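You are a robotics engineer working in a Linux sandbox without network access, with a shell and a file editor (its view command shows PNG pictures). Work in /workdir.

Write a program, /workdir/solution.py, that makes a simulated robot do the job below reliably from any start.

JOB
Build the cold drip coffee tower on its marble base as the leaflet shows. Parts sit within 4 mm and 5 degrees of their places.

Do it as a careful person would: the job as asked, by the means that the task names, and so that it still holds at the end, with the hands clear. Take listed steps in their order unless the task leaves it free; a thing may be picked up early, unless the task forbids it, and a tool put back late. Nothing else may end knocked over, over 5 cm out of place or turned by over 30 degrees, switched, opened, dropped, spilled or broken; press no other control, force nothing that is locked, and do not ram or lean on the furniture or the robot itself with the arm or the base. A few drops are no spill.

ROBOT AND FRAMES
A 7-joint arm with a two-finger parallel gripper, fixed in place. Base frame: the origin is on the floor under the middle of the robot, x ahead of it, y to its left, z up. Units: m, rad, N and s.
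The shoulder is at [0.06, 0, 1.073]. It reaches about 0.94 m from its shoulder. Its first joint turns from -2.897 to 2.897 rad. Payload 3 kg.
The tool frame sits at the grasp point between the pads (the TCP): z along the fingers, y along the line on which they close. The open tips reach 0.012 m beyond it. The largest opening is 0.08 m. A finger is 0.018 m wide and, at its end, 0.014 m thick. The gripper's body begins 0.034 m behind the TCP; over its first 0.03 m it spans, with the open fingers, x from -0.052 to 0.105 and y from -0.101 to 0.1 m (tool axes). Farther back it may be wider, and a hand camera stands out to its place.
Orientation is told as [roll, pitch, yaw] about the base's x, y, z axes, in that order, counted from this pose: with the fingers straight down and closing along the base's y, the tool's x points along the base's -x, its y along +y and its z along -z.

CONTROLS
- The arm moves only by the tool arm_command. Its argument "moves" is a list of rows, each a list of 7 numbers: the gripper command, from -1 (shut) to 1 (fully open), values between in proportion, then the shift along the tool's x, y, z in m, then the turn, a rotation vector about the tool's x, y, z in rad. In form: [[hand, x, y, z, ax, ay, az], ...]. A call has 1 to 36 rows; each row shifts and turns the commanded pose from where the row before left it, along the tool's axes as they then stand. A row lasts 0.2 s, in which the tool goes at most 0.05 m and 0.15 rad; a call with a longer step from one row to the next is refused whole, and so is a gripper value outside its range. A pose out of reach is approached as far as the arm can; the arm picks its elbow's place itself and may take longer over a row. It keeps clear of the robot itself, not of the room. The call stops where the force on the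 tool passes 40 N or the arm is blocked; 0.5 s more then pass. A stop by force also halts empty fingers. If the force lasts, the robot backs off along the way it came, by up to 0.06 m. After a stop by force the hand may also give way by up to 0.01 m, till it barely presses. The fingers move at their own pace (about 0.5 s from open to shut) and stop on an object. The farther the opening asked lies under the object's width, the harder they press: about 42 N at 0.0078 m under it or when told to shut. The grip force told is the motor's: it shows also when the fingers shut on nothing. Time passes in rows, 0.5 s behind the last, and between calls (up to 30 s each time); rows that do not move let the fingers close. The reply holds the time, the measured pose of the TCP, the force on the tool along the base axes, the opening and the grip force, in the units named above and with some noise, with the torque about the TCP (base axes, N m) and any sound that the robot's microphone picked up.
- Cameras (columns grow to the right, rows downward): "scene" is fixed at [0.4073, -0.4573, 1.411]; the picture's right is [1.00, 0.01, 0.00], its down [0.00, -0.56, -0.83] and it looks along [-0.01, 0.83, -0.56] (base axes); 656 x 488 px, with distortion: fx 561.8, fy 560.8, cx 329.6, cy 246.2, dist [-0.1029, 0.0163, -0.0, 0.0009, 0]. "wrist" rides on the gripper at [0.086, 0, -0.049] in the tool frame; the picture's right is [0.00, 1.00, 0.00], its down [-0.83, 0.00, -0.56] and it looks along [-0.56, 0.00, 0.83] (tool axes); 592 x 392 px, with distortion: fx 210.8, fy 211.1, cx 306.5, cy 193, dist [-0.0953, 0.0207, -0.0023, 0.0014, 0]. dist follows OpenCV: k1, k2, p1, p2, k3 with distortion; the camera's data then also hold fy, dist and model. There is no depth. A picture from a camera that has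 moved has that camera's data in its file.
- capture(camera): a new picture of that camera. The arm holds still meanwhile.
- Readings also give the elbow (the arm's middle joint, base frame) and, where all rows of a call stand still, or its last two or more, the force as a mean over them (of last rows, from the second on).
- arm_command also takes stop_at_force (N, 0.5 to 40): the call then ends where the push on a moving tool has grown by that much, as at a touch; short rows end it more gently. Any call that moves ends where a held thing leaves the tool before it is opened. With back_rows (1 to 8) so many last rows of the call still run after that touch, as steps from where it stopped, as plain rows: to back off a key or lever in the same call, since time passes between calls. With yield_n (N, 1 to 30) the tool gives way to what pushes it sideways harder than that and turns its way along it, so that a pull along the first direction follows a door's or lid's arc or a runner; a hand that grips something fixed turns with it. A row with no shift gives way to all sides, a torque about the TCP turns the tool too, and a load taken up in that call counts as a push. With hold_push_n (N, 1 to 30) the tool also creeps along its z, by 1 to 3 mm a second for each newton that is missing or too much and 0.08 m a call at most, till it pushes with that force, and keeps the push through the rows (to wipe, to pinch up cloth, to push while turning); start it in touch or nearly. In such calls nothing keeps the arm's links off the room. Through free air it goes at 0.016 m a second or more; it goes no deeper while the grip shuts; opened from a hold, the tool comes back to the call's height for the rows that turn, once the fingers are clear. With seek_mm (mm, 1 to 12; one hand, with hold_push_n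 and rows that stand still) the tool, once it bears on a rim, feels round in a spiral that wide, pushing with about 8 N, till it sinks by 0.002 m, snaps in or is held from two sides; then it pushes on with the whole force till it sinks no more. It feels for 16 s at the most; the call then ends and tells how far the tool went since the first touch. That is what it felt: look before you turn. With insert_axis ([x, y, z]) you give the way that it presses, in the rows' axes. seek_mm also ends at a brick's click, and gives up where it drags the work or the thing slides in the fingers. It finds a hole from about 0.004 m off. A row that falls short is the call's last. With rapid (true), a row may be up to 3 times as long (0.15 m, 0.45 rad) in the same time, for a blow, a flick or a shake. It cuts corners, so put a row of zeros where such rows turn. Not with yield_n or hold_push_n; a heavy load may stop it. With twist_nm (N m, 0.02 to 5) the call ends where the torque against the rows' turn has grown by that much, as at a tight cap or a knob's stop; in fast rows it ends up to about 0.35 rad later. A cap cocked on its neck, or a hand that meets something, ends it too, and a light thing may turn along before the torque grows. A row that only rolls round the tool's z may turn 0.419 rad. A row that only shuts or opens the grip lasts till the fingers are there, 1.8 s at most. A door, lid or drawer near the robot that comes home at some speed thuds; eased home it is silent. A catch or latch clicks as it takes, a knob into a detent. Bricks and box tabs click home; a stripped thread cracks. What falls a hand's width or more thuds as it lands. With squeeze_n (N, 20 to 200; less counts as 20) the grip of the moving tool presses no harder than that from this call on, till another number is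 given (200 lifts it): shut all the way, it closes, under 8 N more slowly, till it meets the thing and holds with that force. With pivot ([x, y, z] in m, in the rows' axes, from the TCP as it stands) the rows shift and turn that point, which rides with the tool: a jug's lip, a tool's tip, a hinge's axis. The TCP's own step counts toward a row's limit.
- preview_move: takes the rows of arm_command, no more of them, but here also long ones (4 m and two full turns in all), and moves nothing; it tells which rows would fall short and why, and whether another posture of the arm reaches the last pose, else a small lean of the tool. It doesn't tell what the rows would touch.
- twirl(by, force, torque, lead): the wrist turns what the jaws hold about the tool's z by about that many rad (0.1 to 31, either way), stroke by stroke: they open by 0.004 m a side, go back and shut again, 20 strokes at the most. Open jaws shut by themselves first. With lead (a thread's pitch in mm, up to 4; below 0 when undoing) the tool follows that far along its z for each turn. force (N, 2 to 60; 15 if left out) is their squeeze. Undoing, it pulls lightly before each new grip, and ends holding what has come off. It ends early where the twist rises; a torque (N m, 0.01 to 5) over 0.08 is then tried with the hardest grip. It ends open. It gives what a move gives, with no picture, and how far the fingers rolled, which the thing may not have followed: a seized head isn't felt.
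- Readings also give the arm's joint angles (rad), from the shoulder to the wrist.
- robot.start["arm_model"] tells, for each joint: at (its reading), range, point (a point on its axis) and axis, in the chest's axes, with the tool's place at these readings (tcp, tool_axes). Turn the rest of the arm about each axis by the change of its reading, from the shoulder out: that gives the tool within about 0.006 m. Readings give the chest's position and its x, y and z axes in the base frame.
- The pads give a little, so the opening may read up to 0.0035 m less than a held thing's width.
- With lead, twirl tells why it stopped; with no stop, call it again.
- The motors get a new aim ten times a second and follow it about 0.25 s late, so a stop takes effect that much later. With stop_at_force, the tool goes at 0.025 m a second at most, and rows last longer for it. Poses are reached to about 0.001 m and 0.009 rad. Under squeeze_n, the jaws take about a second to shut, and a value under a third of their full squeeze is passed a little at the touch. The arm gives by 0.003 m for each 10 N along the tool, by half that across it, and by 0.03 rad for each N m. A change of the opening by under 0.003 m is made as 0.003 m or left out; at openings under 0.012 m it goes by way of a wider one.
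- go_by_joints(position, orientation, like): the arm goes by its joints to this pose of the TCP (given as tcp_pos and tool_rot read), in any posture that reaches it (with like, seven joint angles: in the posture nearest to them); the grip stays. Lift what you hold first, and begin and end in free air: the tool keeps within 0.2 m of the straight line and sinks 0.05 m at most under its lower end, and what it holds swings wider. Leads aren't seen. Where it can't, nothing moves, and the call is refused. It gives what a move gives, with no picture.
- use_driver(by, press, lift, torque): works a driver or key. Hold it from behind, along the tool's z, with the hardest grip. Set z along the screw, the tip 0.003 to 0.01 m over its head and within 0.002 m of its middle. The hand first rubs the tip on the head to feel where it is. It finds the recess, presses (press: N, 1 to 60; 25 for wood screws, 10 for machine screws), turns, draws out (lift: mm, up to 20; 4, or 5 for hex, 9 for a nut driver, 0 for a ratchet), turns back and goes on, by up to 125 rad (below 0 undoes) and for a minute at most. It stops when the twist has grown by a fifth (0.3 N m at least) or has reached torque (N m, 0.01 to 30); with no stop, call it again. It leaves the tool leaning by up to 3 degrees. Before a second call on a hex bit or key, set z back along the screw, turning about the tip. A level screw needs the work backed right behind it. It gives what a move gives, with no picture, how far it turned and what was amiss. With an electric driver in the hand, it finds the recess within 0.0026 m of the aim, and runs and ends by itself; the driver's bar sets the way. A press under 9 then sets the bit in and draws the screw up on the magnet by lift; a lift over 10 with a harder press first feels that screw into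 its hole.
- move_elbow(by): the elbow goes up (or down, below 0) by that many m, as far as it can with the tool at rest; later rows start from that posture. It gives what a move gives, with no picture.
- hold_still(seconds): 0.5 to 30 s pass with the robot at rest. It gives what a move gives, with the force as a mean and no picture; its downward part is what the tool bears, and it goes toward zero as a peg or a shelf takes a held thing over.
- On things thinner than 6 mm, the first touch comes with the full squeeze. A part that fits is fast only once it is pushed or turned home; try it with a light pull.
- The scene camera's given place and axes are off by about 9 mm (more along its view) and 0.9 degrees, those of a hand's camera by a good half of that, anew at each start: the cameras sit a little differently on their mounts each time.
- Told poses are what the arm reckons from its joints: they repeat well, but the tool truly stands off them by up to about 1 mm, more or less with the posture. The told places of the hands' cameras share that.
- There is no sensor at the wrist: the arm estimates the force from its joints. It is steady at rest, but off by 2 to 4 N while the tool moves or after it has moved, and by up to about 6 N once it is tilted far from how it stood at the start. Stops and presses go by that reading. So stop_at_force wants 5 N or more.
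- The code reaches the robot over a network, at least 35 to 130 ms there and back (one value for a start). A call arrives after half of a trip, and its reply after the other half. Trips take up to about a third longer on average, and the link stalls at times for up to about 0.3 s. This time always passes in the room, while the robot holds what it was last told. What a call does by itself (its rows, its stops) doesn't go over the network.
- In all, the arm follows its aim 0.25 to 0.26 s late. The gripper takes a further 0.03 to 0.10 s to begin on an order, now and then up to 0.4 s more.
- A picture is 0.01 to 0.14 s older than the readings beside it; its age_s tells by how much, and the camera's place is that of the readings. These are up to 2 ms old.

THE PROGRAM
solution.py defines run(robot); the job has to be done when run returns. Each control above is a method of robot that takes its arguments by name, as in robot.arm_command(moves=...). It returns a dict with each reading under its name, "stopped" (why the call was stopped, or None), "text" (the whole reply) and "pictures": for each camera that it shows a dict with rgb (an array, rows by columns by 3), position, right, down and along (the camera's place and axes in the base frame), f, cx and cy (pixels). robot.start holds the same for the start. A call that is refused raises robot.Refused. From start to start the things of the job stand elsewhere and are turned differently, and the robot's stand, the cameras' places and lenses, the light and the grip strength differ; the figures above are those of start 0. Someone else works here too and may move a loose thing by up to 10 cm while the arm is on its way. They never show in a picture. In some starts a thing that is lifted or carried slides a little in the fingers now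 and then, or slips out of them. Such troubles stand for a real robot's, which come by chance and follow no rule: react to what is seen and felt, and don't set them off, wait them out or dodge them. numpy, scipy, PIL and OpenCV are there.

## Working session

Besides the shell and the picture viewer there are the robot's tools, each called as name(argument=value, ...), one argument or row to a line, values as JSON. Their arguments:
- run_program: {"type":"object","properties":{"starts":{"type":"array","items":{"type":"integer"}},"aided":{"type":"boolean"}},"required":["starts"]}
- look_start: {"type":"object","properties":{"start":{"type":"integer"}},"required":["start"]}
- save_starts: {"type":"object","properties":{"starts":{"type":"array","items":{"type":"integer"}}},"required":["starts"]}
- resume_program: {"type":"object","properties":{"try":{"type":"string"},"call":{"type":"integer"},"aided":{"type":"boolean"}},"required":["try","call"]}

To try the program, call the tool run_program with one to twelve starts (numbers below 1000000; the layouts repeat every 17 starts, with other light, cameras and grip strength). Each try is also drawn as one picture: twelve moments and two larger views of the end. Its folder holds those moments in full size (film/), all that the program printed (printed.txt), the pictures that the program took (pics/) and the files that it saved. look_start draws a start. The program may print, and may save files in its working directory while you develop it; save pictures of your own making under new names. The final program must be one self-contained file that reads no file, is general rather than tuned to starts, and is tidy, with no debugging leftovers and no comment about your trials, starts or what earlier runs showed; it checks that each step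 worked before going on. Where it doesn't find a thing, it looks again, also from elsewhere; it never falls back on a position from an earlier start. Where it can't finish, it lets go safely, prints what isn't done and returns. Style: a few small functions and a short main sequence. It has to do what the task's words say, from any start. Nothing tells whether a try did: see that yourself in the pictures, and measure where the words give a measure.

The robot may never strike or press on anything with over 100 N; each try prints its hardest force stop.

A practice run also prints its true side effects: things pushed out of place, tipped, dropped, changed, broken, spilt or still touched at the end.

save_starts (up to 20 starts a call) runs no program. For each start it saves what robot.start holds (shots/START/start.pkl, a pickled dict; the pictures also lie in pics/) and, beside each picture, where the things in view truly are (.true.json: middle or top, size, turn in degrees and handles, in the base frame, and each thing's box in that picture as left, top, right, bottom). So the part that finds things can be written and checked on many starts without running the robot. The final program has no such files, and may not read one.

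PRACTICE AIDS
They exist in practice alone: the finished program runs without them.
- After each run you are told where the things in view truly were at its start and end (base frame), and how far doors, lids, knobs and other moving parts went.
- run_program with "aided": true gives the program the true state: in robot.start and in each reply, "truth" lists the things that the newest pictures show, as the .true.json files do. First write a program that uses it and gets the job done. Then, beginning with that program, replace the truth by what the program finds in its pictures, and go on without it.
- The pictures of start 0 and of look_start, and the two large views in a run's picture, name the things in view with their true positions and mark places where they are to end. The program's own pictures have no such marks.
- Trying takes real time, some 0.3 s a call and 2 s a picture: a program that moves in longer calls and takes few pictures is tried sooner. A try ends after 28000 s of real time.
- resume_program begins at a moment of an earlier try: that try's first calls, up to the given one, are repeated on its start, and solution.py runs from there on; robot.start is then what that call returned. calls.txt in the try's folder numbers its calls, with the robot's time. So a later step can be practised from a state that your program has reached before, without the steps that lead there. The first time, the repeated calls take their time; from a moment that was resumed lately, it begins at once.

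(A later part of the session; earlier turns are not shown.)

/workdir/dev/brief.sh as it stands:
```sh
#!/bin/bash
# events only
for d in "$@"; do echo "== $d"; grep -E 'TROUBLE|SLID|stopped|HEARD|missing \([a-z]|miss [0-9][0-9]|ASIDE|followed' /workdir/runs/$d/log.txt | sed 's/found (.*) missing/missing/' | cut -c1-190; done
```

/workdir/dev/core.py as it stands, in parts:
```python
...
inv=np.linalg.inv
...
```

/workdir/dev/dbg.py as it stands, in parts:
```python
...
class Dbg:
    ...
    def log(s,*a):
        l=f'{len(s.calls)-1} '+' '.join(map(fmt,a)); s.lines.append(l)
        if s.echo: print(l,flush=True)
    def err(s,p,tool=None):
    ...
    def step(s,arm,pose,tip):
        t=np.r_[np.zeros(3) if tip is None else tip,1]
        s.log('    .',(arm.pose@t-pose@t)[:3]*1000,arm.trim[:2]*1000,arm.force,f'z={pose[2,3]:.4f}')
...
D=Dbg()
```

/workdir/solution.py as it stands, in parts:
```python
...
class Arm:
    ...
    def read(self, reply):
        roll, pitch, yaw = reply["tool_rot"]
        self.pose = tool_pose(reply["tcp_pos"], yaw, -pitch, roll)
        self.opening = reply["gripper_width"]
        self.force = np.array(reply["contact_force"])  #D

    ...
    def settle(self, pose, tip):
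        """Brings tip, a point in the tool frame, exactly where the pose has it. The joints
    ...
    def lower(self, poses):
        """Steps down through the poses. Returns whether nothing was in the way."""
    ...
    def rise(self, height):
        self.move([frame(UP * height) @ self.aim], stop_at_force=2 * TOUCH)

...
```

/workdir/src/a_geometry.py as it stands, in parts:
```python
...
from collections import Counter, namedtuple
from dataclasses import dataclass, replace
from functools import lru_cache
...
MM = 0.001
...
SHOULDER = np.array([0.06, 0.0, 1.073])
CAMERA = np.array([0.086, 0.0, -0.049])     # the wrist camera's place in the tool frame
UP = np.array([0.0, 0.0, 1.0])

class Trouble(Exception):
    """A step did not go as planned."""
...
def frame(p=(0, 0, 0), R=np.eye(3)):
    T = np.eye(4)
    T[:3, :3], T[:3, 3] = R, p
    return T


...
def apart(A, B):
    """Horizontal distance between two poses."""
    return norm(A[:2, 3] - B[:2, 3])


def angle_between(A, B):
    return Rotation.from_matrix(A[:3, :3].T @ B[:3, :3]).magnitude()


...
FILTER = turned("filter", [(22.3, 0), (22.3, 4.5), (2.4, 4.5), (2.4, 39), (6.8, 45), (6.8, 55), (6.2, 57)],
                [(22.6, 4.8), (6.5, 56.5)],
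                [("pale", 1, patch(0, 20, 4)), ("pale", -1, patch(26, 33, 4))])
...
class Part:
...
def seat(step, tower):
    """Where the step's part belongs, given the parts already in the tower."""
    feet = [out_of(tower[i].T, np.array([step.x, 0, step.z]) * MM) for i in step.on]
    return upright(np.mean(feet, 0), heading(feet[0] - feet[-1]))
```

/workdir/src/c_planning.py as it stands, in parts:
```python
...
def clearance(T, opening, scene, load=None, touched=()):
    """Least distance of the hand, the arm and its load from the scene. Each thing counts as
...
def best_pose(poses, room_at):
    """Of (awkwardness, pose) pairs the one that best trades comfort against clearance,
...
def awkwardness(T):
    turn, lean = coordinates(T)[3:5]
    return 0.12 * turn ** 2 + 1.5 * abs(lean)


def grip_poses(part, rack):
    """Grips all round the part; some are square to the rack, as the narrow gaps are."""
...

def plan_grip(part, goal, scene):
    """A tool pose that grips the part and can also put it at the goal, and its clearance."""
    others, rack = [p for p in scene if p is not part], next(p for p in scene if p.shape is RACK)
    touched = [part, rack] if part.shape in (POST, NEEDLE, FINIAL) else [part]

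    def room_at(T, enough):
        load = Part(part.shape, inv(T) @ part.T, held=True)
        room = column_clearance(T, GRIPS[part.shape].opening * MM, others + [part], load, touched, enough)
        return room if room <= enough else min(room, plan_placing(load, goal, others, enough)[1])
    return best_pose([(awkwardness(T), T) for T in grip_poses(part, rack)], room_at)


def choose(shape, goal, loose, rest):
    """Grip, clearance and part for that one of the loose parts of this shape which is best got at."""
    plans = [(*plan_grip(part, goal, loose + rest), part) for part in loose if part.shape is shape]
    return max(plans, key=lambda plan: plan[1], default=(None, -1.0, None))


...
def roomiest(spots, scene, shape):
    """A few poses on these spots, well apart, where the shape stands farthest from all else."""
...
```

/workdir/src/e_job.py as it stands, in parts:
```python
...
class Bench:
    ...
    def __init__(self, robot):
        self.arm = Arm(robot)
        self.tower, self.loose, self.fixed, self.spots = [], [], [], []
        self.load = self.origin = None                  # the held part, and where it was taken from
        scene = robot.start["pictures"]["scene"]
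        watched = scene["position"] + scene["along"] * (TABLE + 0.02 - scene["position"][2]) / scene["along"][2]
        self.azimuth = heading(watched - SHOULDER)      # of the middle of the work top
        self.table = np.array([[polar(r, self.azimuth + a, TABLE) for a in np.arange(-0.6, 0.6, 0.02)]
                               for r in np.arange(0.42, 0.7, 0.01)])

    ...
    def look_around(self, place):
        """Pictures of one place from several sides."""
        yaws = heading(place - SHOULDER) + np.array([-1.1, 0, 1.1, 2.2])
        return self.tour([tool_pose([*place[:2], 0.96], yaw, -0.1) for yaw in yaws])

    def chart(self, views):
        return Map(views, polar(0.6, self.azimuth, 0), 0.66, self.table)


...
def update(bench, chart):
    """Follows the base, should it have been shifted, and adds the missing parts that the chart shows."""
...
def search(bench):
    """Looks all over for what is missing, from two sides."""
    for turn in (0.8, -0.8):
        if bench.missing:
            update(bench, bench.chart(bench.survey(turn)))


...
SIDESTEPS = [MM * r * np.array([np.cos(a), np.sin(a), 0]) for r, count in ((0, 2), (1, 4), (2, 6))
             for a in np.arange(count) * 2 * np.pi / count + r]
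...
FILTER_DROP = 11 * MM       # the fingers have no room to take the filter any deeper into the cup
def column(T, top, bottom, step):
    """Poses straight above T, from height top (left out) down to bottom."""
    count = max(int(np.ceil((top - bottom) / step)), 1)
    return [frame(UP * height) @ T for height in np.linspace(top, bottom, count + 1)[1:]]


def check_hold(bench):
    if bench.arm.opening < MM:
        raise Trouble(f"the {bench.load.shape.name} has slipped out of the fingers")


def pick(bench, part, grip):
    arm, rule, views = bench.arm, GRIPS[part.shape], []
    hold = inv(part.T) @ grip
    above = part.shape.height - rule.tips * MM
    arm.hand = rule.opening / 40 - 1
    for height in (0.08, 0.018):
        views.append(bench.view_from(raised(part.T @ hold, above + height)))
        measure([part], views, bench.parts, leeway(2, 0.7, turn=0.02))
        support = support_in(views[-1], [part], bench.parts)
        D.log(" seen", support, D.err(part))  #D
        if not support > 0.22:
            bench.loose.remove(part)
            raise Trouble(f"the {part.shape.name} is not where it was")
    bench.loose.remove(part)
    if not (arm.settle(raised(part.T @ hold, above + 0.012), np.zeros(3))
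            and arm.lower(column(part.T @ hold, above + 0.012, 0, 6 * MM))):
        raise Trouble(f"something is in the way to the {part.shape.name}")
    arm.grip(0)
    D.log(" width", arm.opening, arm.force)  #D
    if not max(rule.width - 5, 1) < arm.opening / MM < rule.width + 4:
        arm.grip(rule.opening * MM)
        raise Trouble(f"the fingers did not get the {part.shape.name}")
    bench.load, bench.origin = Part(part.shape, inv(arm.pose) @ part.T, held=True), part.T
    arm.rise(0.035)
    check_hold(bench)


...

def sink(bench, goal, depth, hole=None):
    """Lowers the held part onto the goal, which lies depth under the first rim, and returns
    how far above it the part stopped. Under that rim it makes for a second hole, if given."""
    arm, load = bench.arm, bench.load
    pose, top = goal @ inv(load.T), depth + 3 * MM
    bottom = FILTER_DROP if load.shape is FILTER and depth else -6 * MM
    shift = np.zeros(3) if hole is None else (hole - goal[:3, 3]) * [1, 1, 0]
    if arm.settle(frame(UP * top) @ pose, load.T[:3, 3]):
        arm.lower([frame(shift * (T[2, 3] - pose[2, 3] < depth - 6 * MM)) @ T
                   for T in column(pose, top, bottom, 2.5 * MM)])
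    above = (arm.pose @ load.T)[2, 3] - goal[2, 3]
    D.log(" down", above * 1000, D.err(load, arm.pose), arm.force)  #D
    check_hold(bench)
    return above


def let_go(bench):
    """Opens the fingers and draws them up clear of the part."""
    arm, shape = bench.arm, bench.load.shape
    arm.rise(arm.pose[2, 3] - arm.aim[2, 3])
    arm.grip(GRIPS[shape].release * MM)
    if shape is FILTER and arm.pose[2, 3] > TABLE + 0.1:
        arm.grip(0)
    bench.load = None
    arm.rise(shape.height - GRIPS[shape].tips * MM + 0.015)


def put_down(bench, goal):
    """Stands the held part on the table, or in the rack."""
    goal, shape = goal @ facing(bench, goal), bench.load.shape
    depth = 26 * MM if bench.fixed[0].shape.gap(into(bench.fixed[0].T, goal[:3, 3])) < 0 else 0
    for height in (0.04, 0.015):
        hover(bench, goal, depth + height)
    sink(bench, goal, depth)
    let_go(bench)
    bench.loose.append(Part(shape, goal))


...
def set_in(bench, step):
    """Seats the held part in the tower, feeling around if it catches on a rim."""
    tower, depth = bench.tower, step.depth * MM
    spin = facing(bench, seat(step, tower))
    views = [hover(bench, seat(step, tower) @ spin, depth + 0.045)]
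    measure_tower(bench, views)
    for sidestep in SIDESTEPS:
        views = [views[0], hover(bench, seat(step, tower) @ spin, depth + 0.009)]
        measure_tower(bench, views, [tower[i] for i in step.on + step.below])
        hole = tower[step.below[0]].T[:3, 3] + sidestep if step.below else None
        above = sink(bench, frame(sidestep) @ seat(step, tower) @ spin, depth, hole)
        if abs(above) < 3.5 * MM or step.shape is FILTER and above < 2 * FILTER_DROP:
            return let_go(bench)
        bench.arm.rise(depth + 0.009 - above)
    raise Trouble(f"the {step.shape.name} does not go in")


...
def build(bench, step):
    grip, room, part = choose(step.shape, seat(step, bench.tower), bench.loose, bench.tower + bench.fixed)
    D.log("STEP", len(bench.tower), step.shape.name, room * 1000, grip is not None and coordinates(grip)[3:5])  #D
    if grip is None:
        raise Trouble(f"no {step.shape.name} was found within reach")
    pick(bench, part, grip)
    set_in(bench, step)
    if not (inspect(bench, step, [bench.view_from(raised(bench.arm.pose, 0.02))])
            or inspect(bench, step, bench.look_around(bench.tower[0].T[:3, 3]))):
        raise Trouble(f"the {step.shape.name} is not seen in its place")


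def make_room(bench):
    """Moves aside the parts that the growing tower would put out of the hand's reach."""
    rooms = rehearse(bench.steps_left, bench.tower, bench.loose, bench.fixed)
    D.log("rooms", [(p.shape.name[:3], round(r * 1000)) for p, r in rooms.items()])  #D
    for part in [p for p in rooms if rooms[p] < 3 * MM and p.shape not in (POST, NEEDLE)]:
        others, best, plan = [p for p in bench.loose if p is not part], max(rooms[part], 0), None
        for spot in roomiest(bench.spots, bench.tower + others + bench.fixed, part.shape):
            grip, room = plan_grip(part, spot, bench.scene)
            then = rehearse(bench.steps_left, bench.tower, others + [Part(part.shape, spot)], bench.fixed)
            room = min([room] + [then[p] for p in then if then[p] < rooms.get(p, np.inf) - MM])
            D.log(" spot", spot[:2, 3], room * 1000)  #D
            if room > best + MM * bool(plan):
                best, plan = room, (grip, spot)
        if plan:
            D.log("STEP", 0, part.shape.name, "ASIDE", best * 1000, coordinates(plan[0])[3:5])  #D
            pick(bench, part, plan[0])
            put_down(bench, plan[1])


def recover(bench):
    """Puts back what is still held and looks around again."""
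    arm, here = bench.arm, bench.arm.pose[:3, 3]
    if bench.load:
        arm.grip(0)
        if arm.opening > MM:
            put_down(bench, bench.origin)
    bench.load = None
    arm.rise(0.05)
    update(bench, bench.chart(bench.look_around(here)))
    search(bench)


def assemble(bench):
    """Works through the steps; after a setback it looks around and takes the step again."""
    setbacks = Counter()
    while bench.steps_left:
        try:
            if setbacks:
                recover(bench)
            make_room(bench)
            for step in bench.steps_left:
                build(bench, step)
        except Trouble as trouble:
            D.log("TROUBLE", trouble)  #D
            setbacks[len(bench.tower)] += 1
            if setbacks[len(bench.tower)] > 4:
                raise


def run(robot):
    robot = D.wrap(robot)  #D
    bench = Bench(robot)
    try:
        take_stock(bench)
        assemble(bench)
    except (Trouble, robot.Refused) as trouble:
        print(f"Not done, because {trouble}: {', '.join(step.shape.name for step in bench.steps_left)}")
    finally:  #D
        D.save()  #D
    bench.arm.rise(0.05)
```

```bash
cd /workdir; python3 - <<'E'
p='src/a_geometry.py'; s=open(p).read()
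s=s.replace('from dataclasses import','from contextlib import suppress\nfrom dataclasses import')
s=s.replace("CAMERA = np.array([0.086, 0.0, -0.049])     # the wrist camera's place in the tool frame\n","")
open(p,'w').write(s)
p='dev/off.py'; s=open(p).read()
s=s.replace("NAMES={","CAMERA=np.array([.086,0,-.049])\nNAMES={",1); open(p,'w').write(s)

p='src/c_planning.py'; s=open(p).read()
s=s.replace('''def plan_grip(part, goal, scene):
    """A tool pose that grips the part and can also put it at the goal, and its clearance."""''','''def plan_grip(part, goal, scene, tried=()):
    """A tool pose that grips the part and can also put it at the goal, and its clearance.
    Poses like those that were tried before come last."""''')
s=s.replace('''    return best_pose([(awkwardness(T), T) for T in grip_poses(part, rack)], room_at)''','''
    def cost(T):
        return awkwardness(T) + 2 * sum(apart(T, old) < 0.01 and angle_between(T, old) < 0.5 for old in tried)
    return best_pose([(cost(T), T) for T in grip_poses(part, rack)], room_at)''')
s=s.replace('def choose(shape, goal, loose, rest):','def choose(shape, goal, loose, rest, tried=()):')
s=s.replace('plan_grip(part, goal, loose + rest), part)','plan_grip(part, goal, loose + rest, tried), part)')
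open(p,'w').write(s)

p='src/e_job.py'; s=open(p).read()
s=s.replace('''        self.tower, self.loose, self.fixed, self.spots = [], [], [], []
''','''        self.tower, self.loose, self.fixed = [], [], []
        self.spots, self.tried = [], []                 # bare places on the table; grips used so far
''')
s=s.replace('''        raise Trouble(f"the {bench.load.shape.name} has slipped out of the fingers")''','''        name, bench.load = bench.load.shape.name, None
        raise Trouble(f"the {name} has slipped out of the fingers")''')
s=s.replace('''    arm.hand = rule.opening / 40 - 1
''','''    arm.hand = rule.opening / 40 - 1
    bench.tried.append(grip)
''')
a=s.index('def sink('); b=s.index('def let_go(')
s=s[:a]+'''def sink(bench, goal, depth, hole=None):
    """Lowers the held part onto the goal, which lies depth under the first rim; under that rim
    it makes for a second hole, if given. Returns whether the part got home, else draws it back."""
    arm, load = bench.arm, bench.load
    pose, top = goal @ inv(load.T), depth + 3 * MM
    drop = FILTER_DROP if load.shape is FILTER and depth else 0
    shift = np.zeros(3) if hole is None else (hole - goal[:3, 3]) * [1, 1, 0]
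    if arm.settle(frame(UP * top) @ pose, load.T[:3, 3]):
        arm.lower([frame(shift * (T[2, 3] - pose[2, 3] < depth - 6 * MM)) @ T
                   for T in column(pose, top, drop or -6 * MM, 2.5 * MM)])
    above = (arm.pose @ load.T)[2, 3] - goal[2, 3]
    D.log(" down", above * 1000, D.err(load, arm.pose), arm.force)  #D
    check_hold(bench)
    home = -4 * MM < above < max(3.5 * MM, depth / 3)
    if not home:
        arm.rise(depth + 0.009 - above)
    return home


'''+s[b:]
s=s.replace('''    sink(bench, goal, depth)
    let_go(bench)
    bench.loose.append(Part(shape, goal))
''','''    if not any(sink(bench, frame(sidestep) @ goal, depth) for sidestep in SIDESTEPS[:6]):
        raise Trouble(f"the {shape.name} cannot be put down")
    let_go(bench)
    bench.loose.append(Part(shape, goal))


def put_back(bench):
    """Stands what is still held where it came from, or else on a bare spot."""
    for goal in [bench.origin, *roomiest(bench.spots, bench.scene, bench.load.shape)] if bench.load else []:
        with suppress(Trouble):
            if bench.load:
                put_down(bench, goal)
''')
s=s.replace('''        above = sink(bench, frame(sidestep) @ seat(step, tower) @ spin, depth, hole)
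        if abs(above) < 3.5 * MM or step.shape is FILTER and above < 2 * FILTER_DROP:
            return let_go(bench)
        bench.arm.rise(depth + 0.009 - above)
''','''        if sink(bench, frame(sidestep) @ seat(step, tower) @ spin, depth, hole):
            return let_go(bench)
''')
s=s.replace('''bench.loose, bench.tower + bench.fixed)
    D.log("STEP"''','''bench.loose, bench.tower + bench.fixed, bench.tried)
    D.log("STEP"''')
s=s.replace('grip, room = plan_grip(part, spot, bench.scene)','grip, room = plan_grip(part, spot, bench.scene, bench.tried)')
a=s.index('def recover('); b=s.index('def assemble(')
s=s[:a]+'''def recover(bench):
    """Puts back what is still held and looks around again."""
    here = bench.arm.pose[:3, 3]
    put_back(bench)
    if bench.load:
        raise Trouble(f"the {bench.load.shape.name} cannot be put down")
    update(bench, bench.chart(bench.look_around(here)))
    search(bench)


'''+s[b:]
s=s.replace('''bench.steps_left)}")
''','''bench.steps_left)}")
        put_back(bench)
''')
s=s.replace('''        except Trouble as trouble:
            D.log("TROUBLE", trouble)  #D
''','''        except (Trouble, bench.arm.robot.Refused):
            D.log("TROUBLE", sys.exc_info()[1])  #D
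''')
open(p,'w').write(s)
E
sed -i 's/TROUBLE|SLID|/TROUBLE|SLID|TIPPED|/' dev/brief.sh; python3 dev/build.py; python3 -m pyflakes solution.py 2>&1 | head
```

```text
1262 lines
python3.13: No module named pyflakes
```

run_program(
  starts=[56,51],
  aided=true,
)

```text
start 56: the program ran to its end; ended at 1010 s after 727 calls; force stops 0; side effects: none; picture: runs/021_start56/film.png
truly, at the start (base frame, m): marble tower base middle [0.608, 0.167, 0.758], turned -93.0 degrees; walnut post middle [0.707, -0.005, 0.81], turned -90.0 degrees; walnut post middle [0.707, -0.055, 0.81], turned -90.0 degrees; walnut post middle [0.707, -0.105, 0.81], turned -90.0 degrees; walnut post middle [0.707, -0.155, 0.81], turned -90.0 degrees; walnut ring shelf middle [0.56, -0.12, 0.746], turned -87.0 degrees; brass finial middle [0.452, 0.112, 0.766], turned -63.0 degrees; walnut ring shelf middle [0.443, -0.046, 0.746], turned -90.0 degrees; brass finial middle [0.779, 0.196, 0.766], turned -32.0 degrees; small glass carafe middle [0.587, 0.344, 0.781], turned -97.0 degrees; glass grounds cup middle [0.451, 0.387, 0.776], turned 19.0 degrees; steel filter disc middle [0.466, 0.179, 0.768], turned -169.0 degrees; white drip dish middle [0.472, 0.264, 0.749], turned 133.0 degrees; glass water bowl middle [0.598, 0.539, 0.782], turned -86.0 degrees; red valve needle middle [0.653, -0.13, 0.775], turned -90.0 degrees; walnut tower lid middle [0.45, 0.541, 0.756], turned -86.0 degrees
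truly, at the end (base frame, m): marble tower base middle [0.608, 0.167, 0.758], turned -93.0 degrees; walnut post middle [0.611, 0.252, 0.812], turned -16.0 degrees; walnut post middle [0.603, 0.082, 0.812], turned -46.0 degrees; walnut post middle [0.611, 0.252, 0.934], turned -31.0 degrees; walnut post middle [0.603, 0.082, 0.934], turned -72.0 degrees; walnut ring shelf middle [0.607, 0.167, 1.008], turned -93.0 degrees; brass finial middle [0.611, 0.252, 1.014], turned -61.0 degrees; walnut ring shelf middle [0.607, 0.167, 0.886], turned -93.0 degrees; brass finial middle [0.603, 0.083, 1.014], turned 118.0 degrees; small glass carafe middle [0.608, 0.167, 0.811], turned -112.0 degrees; glass grounds cup middle [0.607, 0.166, 0.894], turned -10.0 degrees; steel filter disc middle [0.607, 0.167, 0.89], turned -168.0 degrees; white drip dish middle [0.607, 0.166, 0.932], turned 118.0 degrees; glass water bowl middle [0.607, 0.167, 1.034], turned -117.0 degrees; walnut tower lid middle [0.608, 0.167, 1.086], turned -117.0 degrees

start 51: the program ran to its end; ended at 1118 s after 793 calls; force stops 0; side effects: none; picture: runs/021_start51/film.png
truly, at the start (base frame, m): marble tower base middle [0.429, 0.436, 0.758], turned 84.0 degrees; walnut post middle [0.692, 0.449, 0.81], turned -44.0 degrees; walnut post middle [0.728, 0.414, 0.81], turned -44.0 degrees; walnut post middle [0.764, 0.38, 0.81], turned -44.0 degrees; walnut post middle [0.8, 0.345, 0.81], turned -44.0 degrees; walnut ring shelf middle [0.711, 0.231, 0.746], turned -44.0 degrees; brass finial middle [0.497, 0.609, 0.766], turned -16.0 degrees; walnut ring shelf middle [0.583, 0.196, 0.746], turned -44.0 degrees; brass finial middle [0.583, 0.343, 0.766], turned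 32.0 degrees; small glass carafe middle [0.329, 0.614, 0.781], turned 41.0 degrees; glass grounds cup middle [0.582, 0.562, 0.776], turned -130.0 degrees; steel filter disc middle [0.127, 0.609, 0.768], turned 70.0 degrees; white drip dish middle [0.22, 0.523, 0.749], turned 168.0 degrees; glass water bowl middle [0.424, 0.693, 0.782], turned -37.0 degrees; red valve needle middle [0.745, 0.323, 0.775], turned -44.0 degrees; walnut tower lid middle [0.224, 0.674, 0.756], turned -40.0 degrees
truly, at the end (base frame, m): marble tower base middle [0.429, 0.436, 0.758], turned 84.0 degrees; walnut post middle [0.42, 0.351, 0.812], turned -14.0 degrees; walnut post middle [0.421, 0.352, 0.934], turned -29.0 degrees; walnut ring shelf middle [0.43, 0.436, 1.008], turned 84.0 degrees; brass finial middle [0.439, 0.521, 1.014], turned 3.0 degrees; walnut ring shelf middle [0.43, 0.436, 0.886], turned 84.0 degrees; brass finial middle [0.421, 0.352, 1.014], turned 76.0 degrees; small glass carafe middle [0.429, 0.435, 0.811], turned 26.0 degrees; glass grounds cup middle [0.43, 0.436, 0.894], turned -129.0 degrees; glass water bowl middle [0.431, 0.437, 1.034], turned -54.0 degrees; walnut tower lid middle [0.431, 0.436, 1.086], turned -70.0 degrees
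```

```bash
cd /workdir; ls runs | tail -8; cat dev/brief.sh; dev/brief.sh 021_start56 021_start51 | cut -c1-200 | head -80
```

```text
018_start51
018_start56
018_start58
018_start61
019_start51
020_start0
021_start51
021_start56
#!/bin/bash
# events only
for d in "$@"; do echo "== $d"; grep -E 'TROUBLE|SLID|TIPPED|stopped|HEARD|missing \([a-z]|miss [0-9][0-9]|ASIDE|followed' /workdir/runs/$d/log.txt | sed 's/found (.*) missing/missing/' | cut -c1-190; done
== 021_start56
64 STEP 0 finial ASIDE 4.67 [-1.83 -0.00]
86  held 0.535 <-1.3 1.2 1.5 T1> d[-0.86 0.25 1.25] tilt 0.6 SLID 1.5 0.47 
240  held 0.549 <0.6 1.2 -0.2 y-0.5> d[1.22 1.18 0.62] tilt 0.4 SLID 1.5 0.40 
== 021_start51
64 STEP 0 finial ASIDE 13.6 [1.25 -0.00]
375 stopped in row 1: the held thing left the tool; the commanded pose is now the measured one [-0.30 -0.10 -1.30]
379 TROUBLE the dish has slipped out of the fingers
460  held 0.622 <-0.0 -0.6 -0.6> d[0.11 0.01 2.36] tilt 0.2 SLID 3.0 0.55 
716  held 0.548 <-1.7 -2.7 1.6 T1> d[4.85 1.17 -1.24] tilt 3.3  TIPPED 0.72
```

```bash
cd /workdir; wc -l src/*.py; cat src/a_geometry.py
```

```text
  267 src/a_geometry.py
  287 src/b_vision.py
  240 src/c_planning.py
  105 src/d_arm.py
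  361 src/e_job.py
 1260 total
"""Builds the cold drip coffee tower on its marble base.

The wrist camera finds each part by its colours and measures it by laying the part's
outline over the edges in the pictures. Grips and paths are chosen for clearance, and
each part is measured in the hand, set in by feel and looked at before the next one.
"""
from collections import Counter, namedtuple
from contextlib import suppress
from dataclasses import dataclass, replace
from functools import lru_cache
from itertools import combinations, product

import cv2
import numpy as np
from numpy.linalg import inv, norm
from scipy.ndimage import gaussian_filter1d, maximum_filter
from scipy.spatial.transform import Rotation

MM = 0.001
TABLE = 0.74
SHOULDER = np.array([0.06, 0.0, 1.073])
UP = np.array([0.0, 0.0, 1.0])


class Trouble(Exception):
    """A step did not go as planned."""


# ---------------------------------------------------------------- poses (4 x 4 matrices)

def frame(p=(0, 0, 0), R=np.eye(3)):
    T = np.eye(4)
    T[:3, :3], T[:3, 3] = R, p
    return T


def twist(d):
    return frame(d[:3], Rotation.from_rotvec(d[3:6]).as_matrix())


def upright(p, yaw=0.0):
    return twist([*p, 0, 0, yaw])


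def tool_pose(p, yaw, lean=0.0, roll=0.0):
    """Fingers down, turned by yaw; a positive lean swings the tips forward."""
    return frame(p, Rotation.from_euler("xyz", [roll, -lean, yaw]).as_matrix() * [-1, 1, -1])


def out_of(T, P):
    return P @ T[:3, :3].T + T[:3, 3]


def into(T, P):
    return (P - T[:3, 3]) @ T[:3, :3]


def unit(v):
    return v / np.maximum(norm(v, axis=-1, keepdims=True), 1e-12)


def heading(v):
    return np.arctan2(v[1], v[0])


def wrap(angle, low=-np.pi):
    return (angle - low) % (2 * np.pi) + low


def polar(radius, azimuth, z):
    return np.array([SHOULDER[0] + radius * np.cos(azimuth), SHOULDER[1] + radius * np.sin(azimuth), z])


def apart(A, B):
    """Horizontal distance between two poses."""
    return norm(A[:2, 3] - B[:2, 3])


def angle_between(A, B):
    return Rotation.from_matrix(A[:3, :3].T @ B[:3, :3]).magnitude()


def tilt(T):
    return np.arccos(np.clip(T[2, 2], -1, 1))


def lattice(low, high, step):
    axes = [np.linspace(a, b, int(np.ceil((b - a) / step)) + 1) for a, b in zip(low, high)]
    return np.stack(np.meshgrid(*axes, indexing="ij"), -1)


# ---------------------------------------------------------------- the kit (sizes in mm)

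def circle(r, z, x=0):
    """Points and tangents of a level circle."""
    a = np.linspace(0, 2 * np.pi, int(np.clip(2 * r, 24, 64)), endpoint=False)
    return np.c_[(x + r * np.cos(a)) * MM, r * np.sin(a) * MM, z * MM + 0 * a, -np.sin(a), np.cos(a), 0 * a]


def lines(x, y, z):
    """Points and tangents of a level rectangle with these half sizes."""
    sides = [[a, s * y, z, 1e3, 0, 0] for s in (-1, 1) for a in np.arange(3 - x, x, 6)]
    ends = [[s * x, b, z, 0, 1e3, 0] for s in (-1, 1) for b in np.arange(3 - y, y, 6)]
    return np.array(sides + ends) * MM


def patch(inner, outer, z, x=0, y=0):
    """Points at height z whose distance from a rectangle (or a point) lies in this band."""
    P = lattice((-x - outer, -y - outer, z), (x + outer, y + outer, z), 2 + x / 20).reshape(-1, 3)
    distance = norm(np.maximum(abs(P[:, :2]) - (x, y), 0), axis=1)
    return P[(distance >= inner) & (distance <= outer)] * MM


def strip(left, right, front, back):
    """Points on the table within these bounds, and their mirror images."""
    P = lattice((left, front, 0), (right, back, 0), 3).reshape(-1, 3) * MM
    return np.r_[P, P * [-1, 1, 1]]


@dataclass(eq=False)
class Shape:
    name: str
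    height: float
    blocks: np.ndarray              # footprint, as rounded rectangles: half x, half y, radius
    edges: np.ndarray               # creases that show in pictures: points and tangents
    paint: list                     # what it looks like from above: colour, weight, points
    profile: np.ndarray = None      # (radius, height) from foot to top, for turned parts
    opaque: bool = True
    bore: float = 0.0

    def gap(self, Q):
        """Distance of points (in the shape's frame) from the footprint, negative inside."""
        d = abs(Q[..., None, :2]) - self.blocks[:, :2]
        return (norm(np.maximum(d, 0), axis=-1) + np.minimum(d.max(-1), 0) - self.blocks[:, 2]).min(-1)

    def radius(self, z):
        return np.interp(z, self.profile[:, 1], self.profile[:, 0])

    def contains(self, Q):
        r, z = norm(Q[..., :2], axis=-1), Q[..., 2]
        gap = self.gap(Q) if self.profile is None else r - self.radius(z)
        return (gap < -0.3 * MM) & (r >= self.bore) & (z > 0.2 * MM) & (z < self.height - 0.2 * MM)

    def outline(self, eye):
        """The creases and, as seen from eye, the silhouette."""
        if self.profile is None:
            return self.edges
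        z = np.arange(1.3 * MM, self.height, 2 * MM)
        r = self.radius(z)
        slope = (self.radius(z + 0.1 * MM) - r) / (0.1 * MM)
        cosine = (r - slope * (z - eye[2])) / max(norm(eye[:2]), 1e-6)
        z, r, slope, cosine = (np.tile(v[abs(cosine) < 0.97], 2) for v in (z, r, slope, cosine))
        a = heading(eye) + np.arccos(cosine) * np.repeat([1, -1], len(z) // 2)
        c, s = np.cos(a), np.sin(a)
        return np.r_[self.edges, np.c_[r * c, r * s, z, unit(np.c_[slope * c, slope * s, np.ones(len(z))])]]


def turned(name, profile, circles, paint, opaque=True):
    profile = np.array(profile) * MM
    return Shape(name, profile[-1, 1], np.array([[0, 0, profile[:, 0].max()]]),
                 np.vstack([circle(*c) for c in circles]), paint, profile, opaque)


def flat(name, height, blocks, edges, paint, **more):
    return Shape(name, height * MM, np.array(blocks) * MM, np.vstack(edges), paint, **more)


def shelf_edges(z):
    ring, sides, ends = circle(43, z), lines(85, 17, z), np.r_[circle(17, z, 85), circle(17, z, -85)]
    return np.r_[circle(27.8, z), ring[abs(ring[:, 1]) > 19 * MM], ends[abs(ends[:, 0]) > 85 * MM],
                 sides[(abs(sides[:, 0]) > 42 * MM) & (sides[:, 3] > 0)]]


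BASE = flat("base", 30, [(110, 60, 0)],
            [lines(110, 60, 30), circle(40.5, 36), circle(45, 36), circle(6.05, 30, 85), circle(6.05, 30, -85)],
            [("pale", 1, patch(0, 5, 30, 100, 50)), ("pale", -1, patch(12, 25, 30, 110, 60)),
             ("pale", -0.3, patch(41, 45, 36))])
SHELF = flat("shelf", 12, [(0, 0, 43), (85, 0, 17)],
             [shelf_edges(12), shelf_edges(0), circle(6.1, 12, 85), circle(6.1, 12, -85)],
             [("dark", 0.5, patch(30, 41, 10)), ("dark", 1, patch(0, 12, 10, 85)),
              ("dark", -0.5, patch(0, 20, 6)), ("dark", -0.5, patch(26, 32, 6, 85))], bore=27.8 * MM)
RACK = flat("rack", 28, [(100, 50, 0)], [lines(100, 50, 28)], [])
PLATE = flat("card's foot", 2, [(210, 92, 0)], [lines(210, 92, 2)],
             [("pale", 0.3, strip(0, 200, -85, -30)), ("wood", -1, strip(0, 208, -90, -60)),
              ("wood", 0.5, strip(0, 208, -116, -96)), ("wood", 0.4, strip(214, 230, -90, -30)),
              ("wood", -0.4, strip(190, 206, -90, -30))])
BOARD = flat("card", 297, [(210, 4, 0)], [[e for e in lines(210, 297, 0)[:, [0, 2, 1, 3, 5, 4]] if e[2] > 0]], [])
PROPS = flat("card's props", 218, [(128, 30, 0)], [np.zeros((0, 6))], [], opaque=False)
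OVERHANG = flat("card's top edge", 260, [(210, 4, 0)], [np.zeros((0, 6))], [], opaque=False)
CARAFE = turned("carafe", [(37, 0), (38.8, 3), (38.8, 46), (27.3, 64), (28, 65), (28, 77), (27, 77), (27, 82)],
                [(27.5, 64.9), (27.6, 76.8), (38.6, 1.4), (29.1, 81.9)],
                [("black", 1, patch(26.5, 29, 71)), ("black", -1, patch(36, 44, 71)), ("pale", 0.3, patch(0, 24, 30))],
                opaque=False)
POST = turned("post", [(4.8, 0), (5.5, 2), (5.5, 26), (12.7, 26), (12.7, 136)],
              [(12.1, 135.6), (6.7, 135.7), (12.6, 26.3), (5, 0)],
              [("dark", 0.6, patch(0, 11, 136)), ("dark", 0.4, patch(0, 9, 80)), ("dark", -0.6, patch(17, 24, 136))])
CUP = turned("cup", [(26.5, 0), (26.5, 34), (32.6, 34), (32.6, 39), (27, 39), (27, 72)],
             [(27, 38.7), (32.5, 38.8), (32.6, 34.1), (27, 72), (24.8, 72), (26.7, 1.9)],
             [("brass", 1, patch(27, 32, 37)), ("pale", 0.5, patch(0, 20, 37))], opaque=False)
FILTER = turned("filter", [(22.3, 0), (22.3, 4.5), (2.4, 4.5), (2.4, 39), (6.8, 45), (6.8, 55), (6.2, 57)],
                [(22.6, 4.8), (6.5, 56.5)],
                [("pale", 1, patch(0, 20, 4)), ("pale", -1, patch(26, 33, 4))])
DISH = turned("dish", [(23, 0), (23, 6), (28, 6), (28, 18)], [(28, 18), (24.8, 18), (27.9, 6.8)],
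              [("pale", 1, patch(0, 26, 14)), ("pale", -1, patch(34, 41, 14))])
FINIAL = turned("finial", [(5.1, 0), (5.7, 2), (5.7, 26), (12.9, 26), (13, 29.5), (7, 31), (10.8, 37),
                           (10.8, 46), (10, 49), (4.8, 52)],
                [(5.1, 0), (12.8, 25.7), (12.9, 29.5), (9.8, 35.2), (10.4, 48)],
                [("brass", 1, patch(0, 9, 42)), ("brass", 0.3, patch(0, 10, 28)), ("brass", -1, patch(18, 26, 35))])
BOWL = turned("bowl", [(26.8, 0), (26.8, 22), (46, 36), (46, 85)],
              [(45.9, 85), (43.9, 85), (44.9, 34.8), (6.2, 25.8), (9.9, 25.8)],
              [("pale", 1, patch(16, 40, 45)), ("pale", -0.7, patch(0, 8, 20)), ("pale", -0.4, patch(52, 60, 70))],
              opaque=False)
NEEDLE = turned("needle", [(2.5, 0), (3.9, 12), (3.9, 51.5), (7.7, 57), (7.7, 70), (7, 71)], [(7.4, 70.5), (7.55, 56.2)],
                [("red", 1, patch(0, 6, 63)), ("red", -1, patch(14, 22, 63))])
LID = turned("lid", [(42, 0), (42, 7), (47.7, 7), (47.7, 13), (11, 14), (11, 29), (9, 32)],
             [(47.6, 7.6), (47.6, 12.8), (10.2, 30.2)],
             [("dark", 1, patch(18, 45, 13)), ("dark", -1, patch(54, 62, 8)), ("brass", 0.3, patch(0, 9, 26))])
KIT = [BASE, SHELF, SHELF, LID, POST, POST, POST, POST, NEEDLE, CARAFE, CUP, FINIAL, FINIAL, DISH, FILTER, BOWL]

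# How each part is gripped (mm): height of the fingertips, their distance from its axis,
# the width there, the opening to come with, the opening to let go with; the most lean (rad).
Grip = namedtuple("Grip", "tips offset width opening release lean")
GRIPS = {CARAFE: Grip(65, 0, 56, 76, 70, 0.45), POST: Grip(111, 0, 26, 37, 37, 0.6),
         SHELF: Grip(1.5, 35.2, 15, 32, 28, 0.3), CUP: Grip(49, 0, 54, 72, 68, 0.45),
         FILTER: Grip(49, 0, 13.5, 30, 16, 0.15), DISH: Grip(7.5, 0, 56, 72, 68, 0.45),
         FINIAL: Grip(32, 0, 21, 38, 36, 0.6), BOWL: Grip(62, 43.2, 4, 26, 22, 0.45),
         NEEDLE: Grip(55, 0, 16, 32, 26, 0.3), LID: Grip(16.5, 0, 22, 40, 40, 0.45)}

# The leaflet's steps, numbered from 1 (0 is the base): the steps a part rests on, the place
# of its foot on them (mm), how deep it goes in, and the step whose hole it must find as well.
Step = namedtuple("Step", "shape on x z depth below", defaults=[[]])
STEPS = [Step(CARAFE, [0], 0, 30, 6), Step(POST, [0], 85, 4, 26), Step(POST, [0], -85, 4, 26),
         Step(SHELF, [2, 3], 0, 136, 0), Step(CUP, [4], 0, -22, 34), Step(FILTER, [5], 0, 4, 68),
         Step(DISH, [5], 0, 65.5, 6), Step(POST, [4], 85, -14, 26, [2]), Step(POST, [4], -85, -14, 26, [3]),
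         Step(SHELF, [8, 9], 0, 136, 0), Step(FINIAL, [10], 85, -14, 26, [8]), Step(FINIAL, [10], -85, -14, 26, [9]),
         Step(BOWL, [10], 0, -10, 22), Step(NEEDLE, [13], 0, 4, 22), Step(LID, [13], 0, 78, 7)]


@dataclass(eq=False)
class Part:
    shape: Shape
    T: np.ndarray               # pose of the middle of its foot; in the tool frame while it is held
    held: bool = False

    def pose(self, tool):
        return tool @ self.T if self.held else self.T

    @property
    def top(self):
        return self.T[2, 3] + self.shape.height


def hand_boxes(opening):
    """Corner pairs, in the tool frame, of the fingers (first six), the body and the camera."""
    w = opening / 2 / MM
    finger = np.array([[(-9, w, -4), (9, w + 14.5, 12)], [(-10, w + 3, -17), (10, w + 23, -4)],
                       [(-11, w + 8, -34), (11, w + 30, -17)]])
    body = [[(-21, -101, -60), (21, 101, -34)], [(-26, -103, -114), (26, 103, -60)],
            [(-33, -98, -156), (33, 98, -114)], [(-45, -32, -160), (45, 32, -110)],
            [(-53, -17, -84), (-21, 17, -45)], [(26, -8, -102), (80, 8, -68)], [(76, -15, -87), (109, 15, -48)]]
    return np.r_[finger, np.sort(finger * [1, -1, 1], axis=1), body] * MM


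def seat(step, tower):
    """Where the step's part belongs, given the parts already in the tower."""
    feet = [out_of(tower[i].T, np.array([step.x, 0, step.z]) * MM) for i in step.on]
    return upright(np.mean(feet, 0), heading(feet[0] - feet[-1]))
```

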